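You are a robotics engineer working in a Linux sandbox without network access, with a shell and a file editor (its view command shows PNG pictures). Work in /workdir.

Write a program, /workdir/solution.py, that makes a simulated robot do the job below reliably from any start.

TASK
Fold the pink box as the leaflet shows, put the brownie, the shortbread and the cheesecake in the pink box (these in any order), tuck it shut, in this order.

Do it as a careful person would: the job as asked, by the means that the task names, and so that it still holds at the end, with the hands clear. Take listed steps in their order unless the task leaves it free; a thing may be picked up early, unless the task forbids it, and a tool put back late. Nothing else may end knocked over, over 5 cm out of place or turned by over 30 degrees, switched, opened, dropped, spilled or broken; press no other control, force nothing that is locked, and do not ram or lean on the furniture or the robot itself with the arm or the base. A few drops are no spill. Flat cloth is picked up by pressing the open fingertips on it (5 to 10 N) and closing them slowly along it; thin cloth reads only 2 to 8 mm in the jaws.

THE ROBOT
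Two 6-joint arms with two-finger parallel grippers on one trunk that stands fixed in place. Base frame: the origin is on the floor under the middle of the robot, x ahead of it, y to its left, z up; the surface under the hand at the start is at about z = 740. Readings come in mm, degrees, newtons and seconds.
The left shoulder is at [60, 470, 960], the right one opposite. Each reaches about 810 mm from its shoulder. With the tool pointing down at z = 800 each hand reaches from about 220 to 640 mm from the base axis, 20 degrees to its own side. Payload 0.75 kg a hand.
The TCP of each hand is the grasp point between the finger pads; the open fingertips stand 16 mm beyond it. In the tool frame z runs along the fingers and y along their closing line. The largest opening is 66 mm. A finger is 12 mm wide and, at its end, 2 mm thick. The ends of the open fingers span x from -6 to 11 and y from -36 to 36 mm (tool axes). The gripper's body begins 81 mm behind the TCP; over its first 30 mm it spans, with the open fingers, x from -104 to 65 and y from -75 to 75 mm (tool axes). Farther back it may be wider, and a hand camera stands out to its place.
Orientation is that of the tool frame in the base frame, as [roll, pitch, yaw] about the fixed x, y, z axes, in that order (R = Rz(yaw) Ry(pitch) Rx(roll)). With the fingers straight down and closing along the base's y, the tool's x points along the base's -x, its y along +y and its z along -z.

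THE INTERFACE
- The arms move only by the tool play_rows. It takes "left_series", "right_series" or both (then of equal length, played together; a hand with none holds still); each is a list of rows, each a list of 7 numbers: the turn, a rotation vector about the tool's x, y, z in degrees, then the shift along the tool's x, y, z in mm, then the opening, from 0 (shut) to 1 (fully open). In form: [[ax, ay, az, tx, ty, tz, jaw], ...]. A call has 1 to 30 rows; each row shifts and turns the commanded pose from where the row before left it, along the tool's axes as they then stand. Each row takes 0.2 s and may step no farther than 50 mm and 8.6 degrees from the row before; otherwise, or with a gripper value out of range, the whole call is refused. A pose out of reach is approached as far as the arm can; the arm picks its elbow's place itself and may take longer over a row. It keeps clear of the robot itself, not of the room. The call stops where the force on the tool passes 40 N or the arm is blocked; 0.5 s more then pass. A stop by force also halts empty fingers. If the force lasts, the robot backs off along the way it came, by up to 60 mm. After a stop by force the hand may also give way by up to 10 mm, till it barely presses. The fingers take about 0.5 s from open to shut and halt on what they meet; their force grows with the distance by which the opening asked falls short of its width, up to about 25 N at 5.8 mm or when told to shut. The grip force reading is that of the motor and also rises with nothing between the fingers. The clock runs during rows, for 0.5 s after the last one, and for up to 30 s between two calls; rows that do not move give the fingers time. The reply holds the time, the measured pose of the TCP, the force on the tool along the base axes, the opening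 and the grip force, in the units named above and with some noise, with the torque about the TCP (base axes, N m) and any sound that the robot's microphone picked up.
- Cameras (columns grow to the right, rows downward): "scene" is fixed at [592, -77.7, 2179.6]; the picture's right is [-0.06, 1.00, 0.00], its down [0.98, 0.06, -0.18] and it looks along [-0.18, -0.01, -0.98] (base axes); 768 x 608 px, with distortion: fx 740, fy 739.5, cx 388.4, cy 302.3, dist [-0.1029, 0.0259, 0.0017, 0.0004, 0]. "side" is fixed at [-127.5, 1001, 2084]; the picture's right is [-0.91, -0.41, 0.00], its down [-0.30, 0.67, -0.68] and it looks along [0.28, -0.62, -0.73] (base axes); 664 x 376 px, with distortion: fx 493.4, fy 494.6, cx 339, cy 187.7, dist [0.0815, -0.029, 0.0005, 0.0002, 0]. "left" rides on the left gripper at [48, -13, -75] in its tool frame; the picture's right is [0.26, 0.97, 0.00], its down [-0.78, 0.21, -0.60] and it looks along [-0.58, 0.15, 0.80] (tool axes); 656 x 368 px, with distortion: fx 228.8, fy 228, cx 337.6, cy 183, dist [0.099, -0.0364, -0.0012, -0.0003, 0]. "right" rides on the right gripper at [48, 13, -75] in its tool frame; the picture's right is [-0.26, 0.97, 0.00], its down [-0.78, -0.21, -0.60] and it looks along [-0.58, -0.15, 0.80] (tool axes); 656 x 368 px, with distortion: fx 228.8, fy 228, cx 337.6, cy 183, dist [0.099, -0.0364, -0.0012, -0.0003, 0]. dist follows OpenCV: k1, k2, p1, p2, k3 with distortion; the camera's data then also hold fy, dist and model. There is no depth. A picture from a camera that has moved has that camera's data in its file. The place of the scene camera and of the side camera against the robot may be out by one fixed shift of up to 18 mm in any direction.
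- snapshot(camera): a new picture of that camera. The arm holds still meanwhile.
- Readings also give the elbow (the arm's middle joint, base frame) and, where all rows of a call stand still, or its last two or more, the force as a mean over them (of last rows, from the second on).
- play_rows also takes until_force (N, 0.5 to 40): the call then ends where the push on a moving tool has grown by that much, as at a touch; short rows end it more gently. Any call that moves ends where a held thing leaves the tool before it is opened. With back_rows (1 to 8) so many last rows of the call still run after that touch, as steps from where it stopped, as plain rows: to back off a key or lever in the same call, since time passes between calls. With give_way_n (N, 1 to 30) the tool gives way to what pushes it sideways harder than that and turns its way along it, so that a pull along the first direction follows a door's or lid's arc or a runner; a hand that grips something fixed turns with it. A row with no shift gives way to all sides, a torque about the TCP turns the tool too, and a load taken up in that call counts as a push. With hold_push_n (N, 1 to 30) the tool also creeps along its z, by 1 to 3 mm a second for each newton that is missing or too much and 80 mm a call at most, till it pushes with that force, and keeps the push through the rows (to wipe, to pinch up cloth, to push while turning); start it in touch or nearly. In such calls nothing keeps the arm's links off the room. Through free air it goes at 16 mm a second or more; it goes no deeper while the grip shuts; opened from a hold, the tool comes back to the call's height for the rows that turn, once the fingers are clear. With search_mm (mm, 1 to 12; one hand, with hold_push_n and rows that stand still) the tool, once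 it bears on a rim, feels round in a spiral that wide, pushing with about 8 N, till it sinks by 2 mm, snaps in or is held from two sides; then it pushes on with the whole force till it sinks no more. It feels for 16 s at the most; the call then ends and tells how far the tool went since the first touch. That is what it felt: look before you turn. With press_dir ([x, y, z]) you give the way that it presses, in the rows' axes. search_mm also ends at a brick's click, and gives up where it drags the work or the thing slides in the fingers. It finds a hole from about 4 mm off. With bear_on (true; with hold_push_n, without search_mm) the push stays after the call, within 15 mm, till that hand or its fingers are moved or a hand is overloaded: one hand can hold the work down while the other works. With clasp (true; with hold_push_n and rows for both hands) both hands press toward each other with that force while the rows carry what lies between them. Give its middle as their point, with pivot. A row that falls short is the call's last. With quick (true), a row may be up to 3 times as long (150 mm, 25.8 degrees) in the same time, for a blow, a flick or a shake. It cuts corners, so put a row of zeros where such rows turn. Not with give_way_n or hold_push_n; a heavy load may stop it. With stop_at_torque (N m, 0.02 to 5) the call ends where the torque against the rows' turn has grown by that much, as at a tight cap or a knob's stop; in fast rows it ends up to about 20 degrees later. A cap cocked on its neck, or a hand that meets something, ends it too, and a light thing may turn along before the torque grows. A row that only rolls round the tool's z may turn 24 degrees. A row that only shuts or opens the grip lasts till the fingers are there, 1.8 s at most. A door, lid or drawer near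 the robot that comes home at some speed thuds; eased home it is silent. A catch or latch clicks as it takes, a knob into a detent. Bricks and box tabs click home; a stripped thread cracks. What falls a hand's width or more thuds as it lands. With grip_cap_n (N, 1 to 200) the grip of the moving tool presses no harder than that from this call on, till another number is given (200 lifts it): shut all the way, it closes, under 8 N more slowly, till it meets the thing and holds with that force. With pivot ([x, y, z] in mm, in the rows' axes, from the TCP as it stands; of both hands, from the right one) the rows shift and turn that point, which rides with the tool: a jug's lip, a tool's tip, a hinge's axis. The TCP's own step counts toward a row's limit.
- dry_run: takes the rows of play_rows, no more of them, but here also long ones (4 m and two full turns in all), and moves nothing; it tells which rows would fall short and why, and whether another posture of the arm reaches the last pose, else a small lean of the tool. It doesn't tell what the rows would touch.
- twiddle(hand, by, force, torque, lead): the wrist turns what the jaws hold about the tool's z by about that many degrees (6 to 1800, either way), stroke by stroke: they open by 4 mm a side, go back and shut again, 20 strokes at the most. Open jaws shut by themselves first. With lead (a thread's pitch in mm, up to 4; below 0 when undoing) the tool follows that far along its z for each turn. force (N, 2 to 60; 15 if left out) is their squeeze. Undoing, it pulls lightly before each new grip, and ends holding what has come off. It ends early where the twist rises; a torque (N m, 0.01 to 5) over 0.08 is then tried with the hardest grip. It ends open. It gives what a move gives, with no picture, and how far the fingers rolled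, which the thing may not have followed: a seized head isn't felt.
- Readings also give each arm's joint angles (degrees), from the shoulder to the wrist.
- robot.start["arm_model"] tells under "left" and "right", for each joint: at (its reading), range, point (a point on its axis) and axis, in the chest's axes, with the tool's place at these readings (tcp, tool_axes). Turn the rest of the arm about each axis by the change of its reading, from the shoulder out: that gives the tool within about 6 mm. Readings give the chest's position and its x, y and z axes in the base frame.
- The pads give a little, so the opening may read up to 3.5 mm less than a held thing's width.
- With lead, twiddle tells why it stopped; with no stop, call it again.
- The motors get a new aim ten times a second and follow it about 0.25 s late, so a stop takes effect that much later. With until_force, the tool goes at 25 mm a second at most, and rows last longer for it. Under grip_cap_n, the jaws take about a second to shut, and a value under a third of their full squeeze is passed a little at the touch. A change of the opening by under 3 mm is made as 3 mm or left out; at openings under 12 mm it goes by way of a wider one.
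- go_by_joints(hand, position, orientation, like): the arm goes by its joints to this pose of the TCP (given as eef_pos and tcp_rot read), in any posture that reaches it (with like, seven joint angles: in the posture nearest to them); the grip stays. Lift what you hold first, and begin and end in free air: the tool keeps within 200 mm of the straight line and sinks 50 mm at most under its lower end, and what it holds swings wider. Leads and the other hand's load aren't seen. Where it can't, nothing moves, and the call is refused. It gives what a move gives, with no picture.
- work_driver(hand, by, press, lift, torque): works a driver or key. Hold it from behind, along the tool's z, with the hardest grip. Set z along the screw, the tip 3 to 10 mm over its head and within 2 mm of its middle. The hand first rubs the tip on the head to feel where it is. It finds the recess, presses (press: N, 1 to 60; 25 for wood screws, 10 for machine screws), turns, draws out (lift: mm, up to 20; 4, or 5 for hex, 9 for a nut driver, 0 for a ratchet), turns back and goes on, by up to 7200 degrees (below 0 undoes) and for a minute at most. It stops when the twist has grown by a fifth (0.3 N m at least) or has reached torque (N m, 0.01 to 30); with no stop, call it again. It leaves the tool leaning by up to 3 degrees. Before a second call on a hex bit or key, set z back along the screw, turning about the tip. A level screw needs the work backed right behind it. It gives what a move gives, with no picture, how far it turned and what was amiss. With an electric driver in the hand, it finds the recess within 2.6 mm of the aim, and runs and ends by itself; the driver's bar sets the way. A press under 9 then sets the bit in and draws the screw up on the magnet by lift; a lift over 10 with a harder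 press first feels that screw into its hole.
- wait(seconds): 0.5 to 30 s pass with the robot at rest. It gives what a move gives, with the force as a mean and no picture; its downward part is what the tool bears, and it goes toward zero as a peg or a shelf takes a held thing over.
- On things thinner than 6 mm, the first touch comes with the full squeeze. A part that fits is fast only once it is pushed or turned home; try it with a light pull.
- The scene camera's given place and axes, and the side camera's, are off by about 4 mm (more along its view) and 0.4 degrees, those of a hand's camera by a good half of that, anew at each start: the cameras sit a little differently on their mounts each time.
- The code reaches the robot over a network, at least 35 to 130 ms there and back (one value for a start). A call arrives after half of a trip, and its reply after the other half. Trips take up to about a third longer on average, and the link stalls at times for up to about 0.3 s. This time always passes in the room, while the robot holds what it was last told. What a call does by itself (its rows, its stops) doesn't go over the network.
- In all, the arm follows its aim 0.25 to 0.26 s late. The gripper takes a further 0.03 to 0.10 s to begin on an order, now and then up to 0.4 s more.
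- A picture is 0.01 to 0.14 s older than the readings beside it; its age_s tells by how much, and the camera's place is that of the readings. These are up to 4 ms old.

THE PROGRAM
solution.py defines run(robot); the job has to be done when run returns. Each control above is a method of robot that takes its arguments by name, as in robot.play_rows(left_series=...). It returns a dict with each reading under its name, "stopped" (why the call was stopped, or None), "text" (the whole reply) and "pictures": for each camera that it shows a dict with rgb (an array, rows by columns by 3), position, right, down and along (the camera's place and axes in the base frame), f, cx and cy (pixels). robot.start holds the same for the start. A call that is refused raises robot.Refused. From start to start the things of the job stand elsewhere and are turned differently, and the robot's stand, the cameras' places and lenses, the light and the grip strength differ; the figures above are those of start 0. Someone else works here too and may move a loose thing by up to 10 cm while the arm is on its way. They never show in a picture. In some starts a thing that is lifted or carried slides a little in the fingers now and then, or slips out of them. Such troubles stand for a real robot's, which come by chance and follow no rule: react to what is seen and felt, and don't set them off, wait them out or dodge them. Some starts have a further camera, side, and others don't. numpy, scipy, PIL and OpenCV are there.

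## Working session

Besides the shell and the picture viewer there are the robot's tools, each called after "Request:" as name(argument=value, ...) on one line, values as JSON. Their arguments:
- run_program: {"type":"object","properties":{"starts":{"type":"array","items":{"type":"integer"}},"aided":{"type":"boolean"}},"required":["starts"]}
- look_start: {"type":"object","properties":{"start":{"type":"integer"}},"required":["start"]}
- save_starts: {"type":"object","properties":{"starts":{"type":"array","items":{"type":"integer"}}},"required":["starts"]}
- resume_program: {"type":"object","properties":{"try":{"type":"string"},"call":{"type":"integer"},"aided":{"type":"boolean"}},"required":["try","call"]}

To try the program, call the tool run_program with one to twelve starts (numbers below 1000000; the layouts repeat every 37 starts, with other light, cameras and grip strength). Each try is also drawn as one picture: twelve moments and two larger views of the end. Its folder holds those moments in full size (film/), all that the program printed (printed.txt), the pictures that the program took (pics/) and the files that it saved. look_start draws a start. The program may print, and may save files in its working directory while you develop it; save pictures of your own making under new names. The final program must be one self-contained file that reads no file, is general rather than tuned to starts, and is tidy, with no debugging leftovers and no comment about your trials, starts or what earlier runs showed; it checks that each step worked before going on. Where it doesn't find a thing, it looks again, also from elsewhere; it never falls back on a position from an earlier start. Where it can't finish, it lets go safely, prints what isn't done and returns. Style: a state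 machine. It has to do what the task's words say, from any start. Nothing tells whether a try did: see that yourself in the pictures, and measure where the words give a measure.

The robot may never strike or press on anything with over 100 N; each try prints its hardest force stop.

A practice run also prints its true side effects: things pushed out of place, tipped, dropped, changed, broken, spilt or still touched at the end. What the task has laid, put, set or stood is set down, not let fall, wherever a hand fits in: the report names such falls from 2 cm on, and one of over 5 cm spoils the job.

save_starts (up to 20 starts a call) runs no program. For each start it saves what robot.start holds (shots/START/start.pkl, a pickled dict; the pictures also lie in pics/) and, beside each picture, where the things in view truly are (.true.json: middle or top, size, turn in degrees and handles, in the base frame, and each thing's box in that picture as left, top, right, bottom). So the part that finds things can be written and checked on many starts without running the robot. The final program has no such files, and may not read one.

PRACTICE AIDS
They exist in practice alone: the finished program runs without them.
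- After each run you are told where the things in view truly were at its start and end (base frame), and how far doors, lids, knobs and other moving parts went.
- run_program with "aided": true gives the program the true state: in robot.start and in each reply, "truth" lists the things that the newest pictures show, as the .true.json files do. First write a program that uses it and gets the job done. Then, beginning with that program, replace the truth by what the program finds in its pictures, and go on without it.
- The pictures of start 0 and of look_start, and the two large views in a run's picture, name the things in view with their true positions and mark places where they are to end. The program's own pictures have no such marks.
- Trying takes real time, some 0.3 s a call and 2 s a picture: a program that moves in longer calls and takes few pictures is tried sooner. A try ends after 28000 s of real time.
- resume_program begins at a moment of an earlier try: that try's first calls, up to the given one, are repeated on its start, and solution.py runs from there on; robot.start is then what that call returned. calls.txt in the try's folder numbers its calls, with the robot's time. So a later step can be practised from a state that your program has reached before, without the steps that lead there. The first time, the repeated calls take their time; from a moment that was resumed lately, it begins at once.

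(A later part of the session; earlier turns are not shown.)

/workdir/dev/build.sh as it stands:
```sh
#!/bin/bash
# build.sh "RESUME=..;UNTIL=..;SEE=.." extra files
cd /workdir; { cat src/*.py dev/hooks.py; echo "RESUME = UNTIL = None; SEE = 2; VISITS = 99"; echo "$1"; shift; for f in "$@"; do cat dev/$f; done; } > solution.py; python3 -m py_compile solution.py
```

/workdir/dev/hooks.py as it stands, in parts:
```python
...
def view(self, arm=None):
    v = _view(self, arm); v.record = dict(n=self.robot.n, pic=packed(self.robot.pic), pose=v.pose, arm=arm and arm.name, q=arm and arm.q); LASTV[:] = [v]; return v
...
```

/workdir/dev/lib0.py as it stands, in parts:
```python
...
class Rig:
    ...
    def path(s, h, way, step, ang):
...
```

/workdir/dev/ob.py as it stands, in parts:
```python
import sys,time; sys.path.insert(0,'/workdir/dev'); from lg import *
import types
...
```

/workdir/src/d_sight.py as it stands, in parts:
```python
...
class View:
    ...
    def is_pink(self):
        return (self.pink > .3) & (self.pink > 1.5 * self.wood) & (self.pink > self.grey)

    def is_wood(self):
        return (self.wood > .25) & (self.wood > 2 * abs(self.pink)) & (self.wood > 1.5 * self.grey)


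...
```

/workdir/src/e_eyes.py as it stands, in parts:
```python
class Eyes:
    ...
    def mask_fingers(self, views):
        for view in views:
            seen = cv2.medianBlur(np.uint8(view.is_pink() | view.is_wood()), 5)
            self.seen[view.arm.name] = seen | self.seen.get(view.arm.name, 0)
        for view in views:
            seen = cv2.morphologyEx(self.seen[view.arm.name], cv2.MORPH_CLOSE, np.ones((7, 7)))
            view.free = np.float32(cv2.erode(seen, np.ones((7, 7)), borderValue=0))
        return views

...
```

View /tmp/s.png

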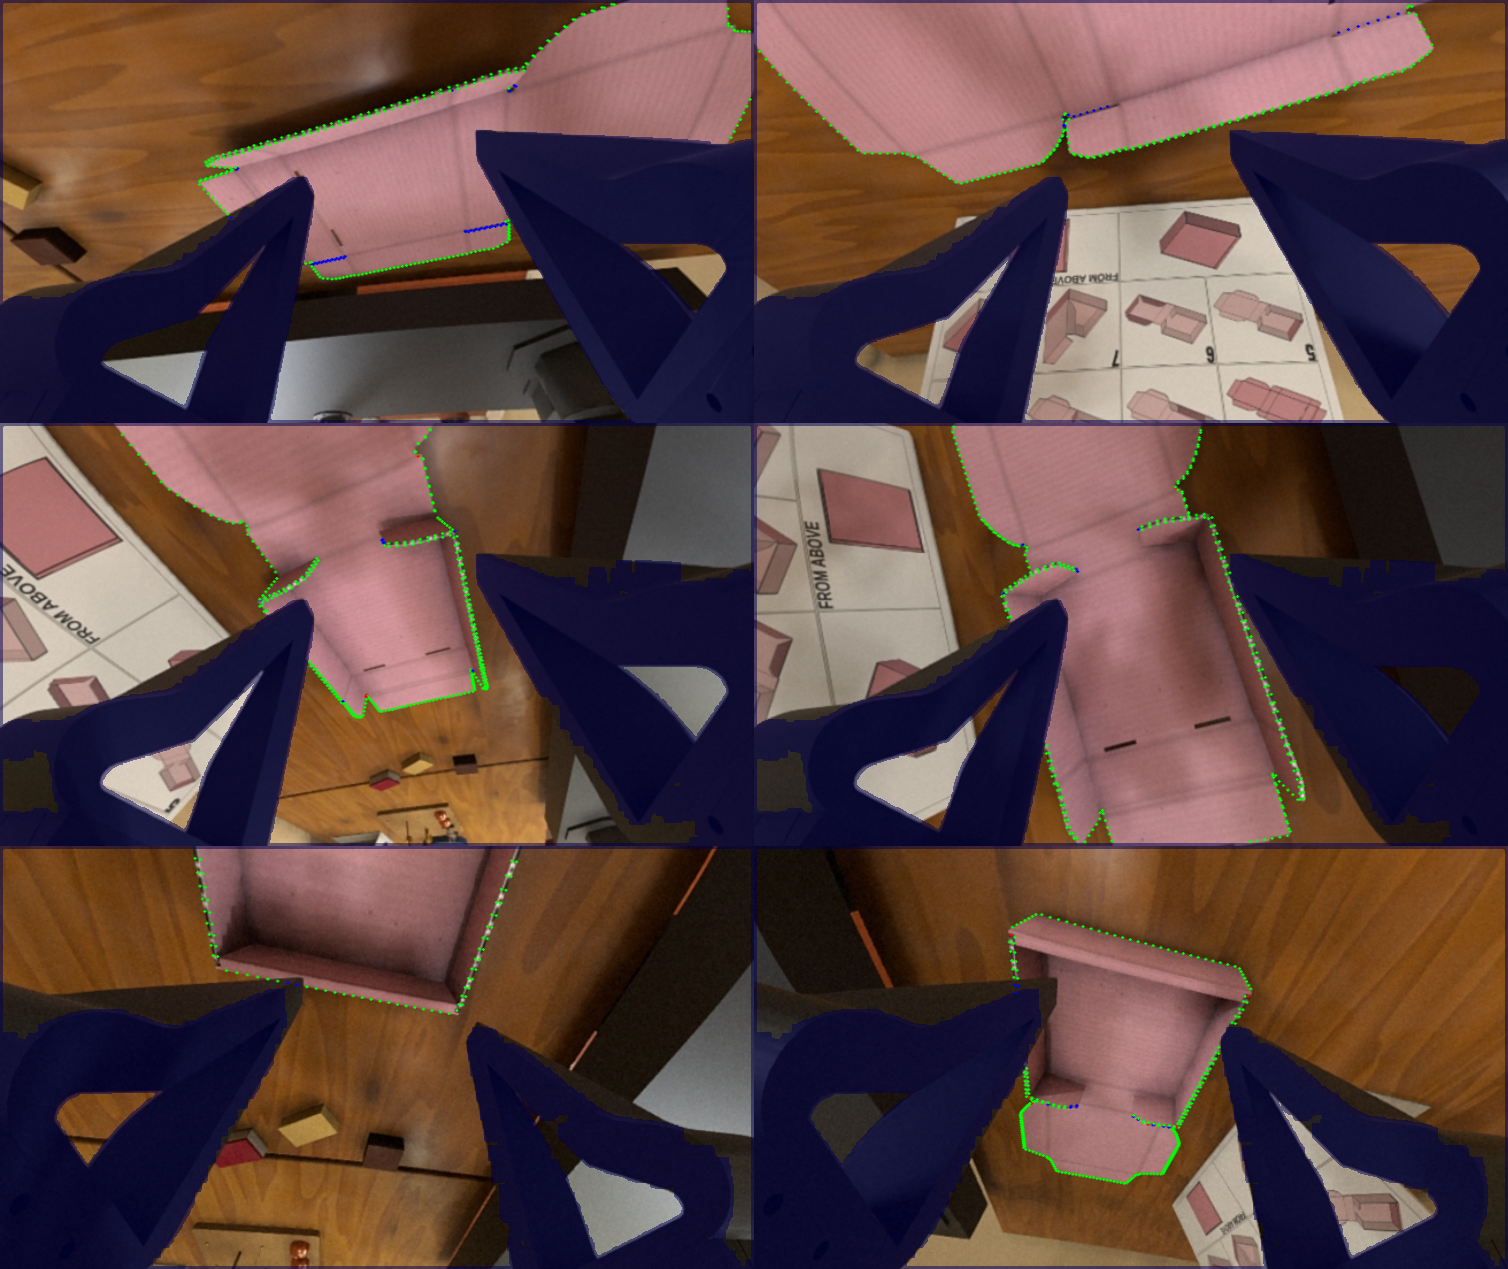

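```bash
cd /workdir; python3 - <<'E'
import sys; sys.path.insert(0,'/workdir/dev'); from ed import *
sub(E,"np.uint8(view.is_pink() | view.is_wood()), 5)","np.uint8(np.maximum(view.pink, view.wood) > .55), 5)")
E
dev/build.sh "SEE=0"; time python3 dev/ob.py 082_start10 | cut -c1-150
```

```text
0 far side 0s q 0.89/356 [ 0.8 -0.2  0.3] FS=0-0
1 far side 0s q 0.86/304 [1.  0.3 0.3] FS=0-1
2 far side 0s q 0.85/304 [ 1.  -0.5  0.2] FS=0-1
3 far side 0s q 0.86/310 [1.2 0.  0.2] FS=0-0
4 far side 0s q 0.85/307 [1.2 0.1 0.4] FS=0-1
5 far side 0s q 0.85/310 [ 1.  -0.2  0.3] FS=0-1
6 far side 0s q 0.84/306 [ 0.7 -0.1  0.3] FS=0-1
7 far side 0s q 0.84/311 [0.7 0.2 0.3] FS=0-1
8 far side 0s q 0.84/310 [ 0.7 -0.1  0.2] FS=0-1
9 far side 0s q 0.84/308 [ 1.  -0.1  0.2] FS=0-1
10 far side 0s q 0.84/329 [ 1.2 -0.2  0.2] FS=0-0
11 far side 0s q 0.84/319 [0.7 0.  0.3] FS=0-0
12 far side 0s q 0.80/428 [1.  0.2 0.3] FS=18+2
13 far side 0s q 0.83/353 [ 1.6 -0.3  0.3] FS=54+1
14 far side 0s q 0.85/318 [ 1.4 -0.2  0.3] FS=53+1
15 far side 0s q 0.83/357 [ 1.7 -1.1  0.3] FS=82+1
16 near side 0s q 0.94/255 [1.1 0.1 0.4] NS=1+0
17 near side 0s q 0.88/271 [1.4 0.7 0.2] NS=1+50
18 near side 0s q 0.88/306 [1.7 1.4 0.3] NS=19+1
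19 near side 0s q 0.96/269 [1.9 1.4 0.2] NS=81+1
20 far back ear 0s q 0.96/280 [1.6 0.2 0.4] fbe=-1+0
21 far back ear 0s q 0.96/328 [ 1.  -0.5  0.3] fbe=-1-0
22 far back ear 0s q 0.96/357 [ 0.8 -0.5  0.2] fbe=82-0
23 near back ear 0s q 0.93/387 [0.1 0.7 0.3] nbe=-1+0
24 near back ear 0s q 0.95/425 [0.3 0.8 0.4] nbe=79-0
25 near front ear 0s q 0.94/271 [1.6 1.5 0.4] nfe=-1-0
26 near front ear 0s q 0.93/296 [0.8 2.4 0.5] nfe=82+1
27 far front ear 0s q 0.91/319 [1.1 0.8 0.4] ffe=-1-1 nbe=79+3
28 far front ear 0s q 0.92/346 [ 0.8 -0.1  0.4] ffe=83+0 fbe=82+3 nbe=79+3
29 inner 0s q 0.84/299 [1.1 1.3 0.5] IW=-0-0
30 inner 0s q 0.85/318 [1.7 1.1 0.4] IW=17+0
31 inner 0s q 0.88/354 [2.2 1.5 0.3] RIM=3+12 IW=61-12
32 front 0s q 0.88/367 [1.3 1.3 0.3] FW=1+1
33 front 0s q 0.90/362 [1.2 0.5 0.3] FW=1+1
34 front 1s q 0.88/308 [1.4 0.3 0.3] FW=50+1
35 front 1s q 0.73/299 [18.9  0.7  0.4] FW=53+18 RIM=17+77 IW=76-103 ffe=84+13 nfe=83+10
36 front 1s q 0.88/320 [2.1 0.5 0.4] FW=52+1 RIM=17+4 IW=76-4 ffe=84+7 nfe=83+8
37 front 1s q 0.87/317 [2.  0.4 0.4] FW=55+1 ffe=84+13 nfe=83+14
38 front 0s q 0.88/305 [1.3 0.7 0.2] FW=55+0
39 front 1s q 0.85/331 [2.  0.5 0.1] FW=56+1 ffe=84+15 nfe=83+15
40 front 1s q 0.86/318 [2.  0.4 0.3] FW=55+1 ffe=84+13 nfe=83+14
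41 front 0s q 0.88/311 [1.5 0.5 0.2] FW=55+1
42 front 1s q 0.91/233 [0.5 0.6 0.3] FW=90-1 RIM=80-3 ffe=90-4 fbe=81+3
43 far wing 0s q 0.94/316 [1.7 0.4 0.3] fw=0+1
44 far wing 0s q 0.93/325 [1.4 1.1 0.3] fw=0+1
45 far wing 0s q 0.88/337 [1.3 0.9 0.3] fw=15+2
46 far wing 0s q 0.90/332 [1.1 0.5 0.3] fw=16+2
47 far wing 0s q 0.88/329 [0.9 0.7 0.4] fw=16+2
48 far wing 0s q 0.89/320 [0.8 0.7 0.4] fw=17+3
49 far wing 0s q 0.89/339 [1.8 0.9 0.4] fw=17+3
50 far wing 0s q 0.87/326 [1.  0.7 0.4] fw=18+2
51 far wing 0s q 0.90/329 [1.1 0.3 0.4] fw=18+3
52 far wing 0s q 0.90/344 [1.6 0.5 0.3] fw=18+3
53 far wing 0s q 0.89/317 [1.  1.1 0.4] fw=19+3
54 far wing 0s q 0.94/381 [0.7 0.7 0.3] fw=70+1
55 far wing 0s q 0.91/342 [0.7 0.6 0.2] fw=90+1
56 flap 0s q 0.91/338 [-0.1  0.2  0.2] FL=0+0
57 flap 0s q 0.89/321 [-0.1  1.   0.3] FL=3+0
58 flap 0s q 0.88/321 [-0.6  1.   0.4] FL=12+2
59 flap 0s q 0.89/340 [-0.5  1.3  0.3] FL=14+3
60 flap 0s q 0.89/361 [0.2 0.3 0.2] FL=14+2
61 flap 0s q 0.90/317 [0.1 0.9 0.4] FL=15+2
62 flap 0s q 0.89/340 [0.1 1.4 0.3] FL=14+2
63 flap 0s q 0.90/382 [0.4 1.2 0.4] FL=14+2
64 flap 0s q 0.92/383 [0.7 0.2 0.3] FL=42+1
65 flap 0s q 0.93/364 [0.5 0.6 0.3] FL=63+0
66 near wing 0s q 0.95/331 [1.  2.7 0.4] nw=1+0
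67 near wing 0s q 0.96/307 [1.7 3.4 0.5] nw=1-0
68 near wing 0s q 0.97/316 [1.8 3.  0.4] nw=24+0
69 near wing 0s q 0.96/421 [1.7 2.8 0.4] nw=69+1
70 near wing 0s q 0.96/382 [1.8 2.5 0.3] nw=86+1
71 near wing 0s q 0.96/413 [1.4 2.4 0.4] nw=95+1
72 near back ear 0s q 0.95/391 [1.4 2.1 0.2] nbe=78+0
73 near back ear 0s q 0.95/386 [0.7 2.  0.3] nbe=78+0
74 near back ear 0s q 0.96/386 [1.  2.4 0.3] RIM=77+3 nbe=92+0
75 far back ear 0s q 0.97/372 [1.3 2.4 0.3] fbe=81+0
76 far back ear 0s q 0.97/372 [1.3 2.4 0.4] fbe=91+0
77 lid 0s q 0.95/346 [0.7 1.6 0.3] LID=-0+0
78 lid 0s q 0.95/353 [0.7 1.5 0.3] IW=106-3 LID=-1+1
79 lid 0s q 0.90/335 [1.3 2.1 0.2] FW=83+7 RIM=47+26 IW=71+36 LID=-2-0
80 base 0s q 0.83/371 [6.1 1.  0.1] FW=58+13 RIM=43+4 IW=71+3 ffe=85+4 nfe=85+4
81 front 0s q 0.85/352 [1.2 1.  0.1] FW=58+0
82 front 0s q 0.83/349 [1.2 0.4 0.3] FW=56+0 nbe=91+3
83 front 1s q 0.91/310 [0.4 0.6 0.3] FW=90-1 RIM=80+8 fbe=91+3 nbe=91+3
84 far wing 0s q 0.93/393 [2.3 0.1 0.2] fw=89+1
85 flap 0s q 0.94/421 [ 0.9 -0.4  0.2] FW=90-3 FL=61-0
86 near wing 0s q 0.96/353 [1.2 2.6 0.4] nw=95+1
87 near back ear 0s q 0.93/401 [0.8 1.4 0.3] nbe=91+0
88 far back ear 0s q 0.96/391 [1.3 1.2 0.4] FL=61+3 fbe=91+0
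89 lid 0s q 0.96/383 [1.6 0.8 0.4] LID=-2-0
90 base 0s q 0.97/223 [0.4 0.9 0.3] 
91 base 0s q 0.98/249 [1.  1.2 0.1] 
92 base 0s q 0.96/345 [0.8 0.4 0.4] 
93 base 0s q 0.96/350 [0.7 0.4 0.3] 
94 base 0s q 0.96/348 [0.5 0.3 0.3] 
95 base 0s q 0.96/352 [0.6 0.5 0.3] 
96 base 0s q 0.96/352 [0.8 0.5 0.3] 
97 base 0s q 0.96/344 [0.7 0.5 0.3] 
98 flap 0s q 0.96/481 [0.4 0.4 0.2] FL=61+1
99 flap 0s q 0.87/349 [1.1 0.1 0.3] FL=61-1
100 flap 0s q 0.91/418 [ 1.7 -0.2  0.4] FL=64-0
101 flap 0s q 0.87/194 [-0.1  0.5  0.4] BW=51+17 LID=49+60 FL=63+27
102 flap 0s q 0.87/198 [0.8 1.  0.1] BW=52+19 LID=49+58 FL=63-28
103 flap 0s q 0.87/189 [-0.3  0.4  0.3] BW=51+21 LID=49+56 FL=63+27
104 flap 0s q 0.88/185 [0.8 1.3 0.2] BW=52+17 LID=49+59 FL=58+32
105 flap 0s q 0.87/192 [-0.2  0.8  0.4] BW=51+16 LID=49+60 FL=65+25
106 flap 0s q 0.86/191 [0.5 0.8 0.4] BW=52+16 LID=49+60 FL=65+25
107 flap 0s q 0.98/144 [0.4 0.9 0.4] FL=91+3
108 flap 0s q 0.99/217 [0.4 1.3 0.4] FL=87+0
real	0m41.490s
user	0m40.694s
sys	0m0.650s
```

```bash
cd /workdir; python3 dev/ob.py 082_start10 17,35,79
```

```text
17 near side 0s q 0.88/271 [1.4 0.7 0.2] NS=1+50
35 front 1s q 0.72/299 [18.8  0.9  0.4] FW=53+18 RIM=17+75 IW=76-100 ffe=84+13 nfe=83+9
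79 lid 0s q 0.90/335 [1.3 2.1 0.2] FW=83+7 RIM=47+26 IW=71+36 LID=-2-0
```

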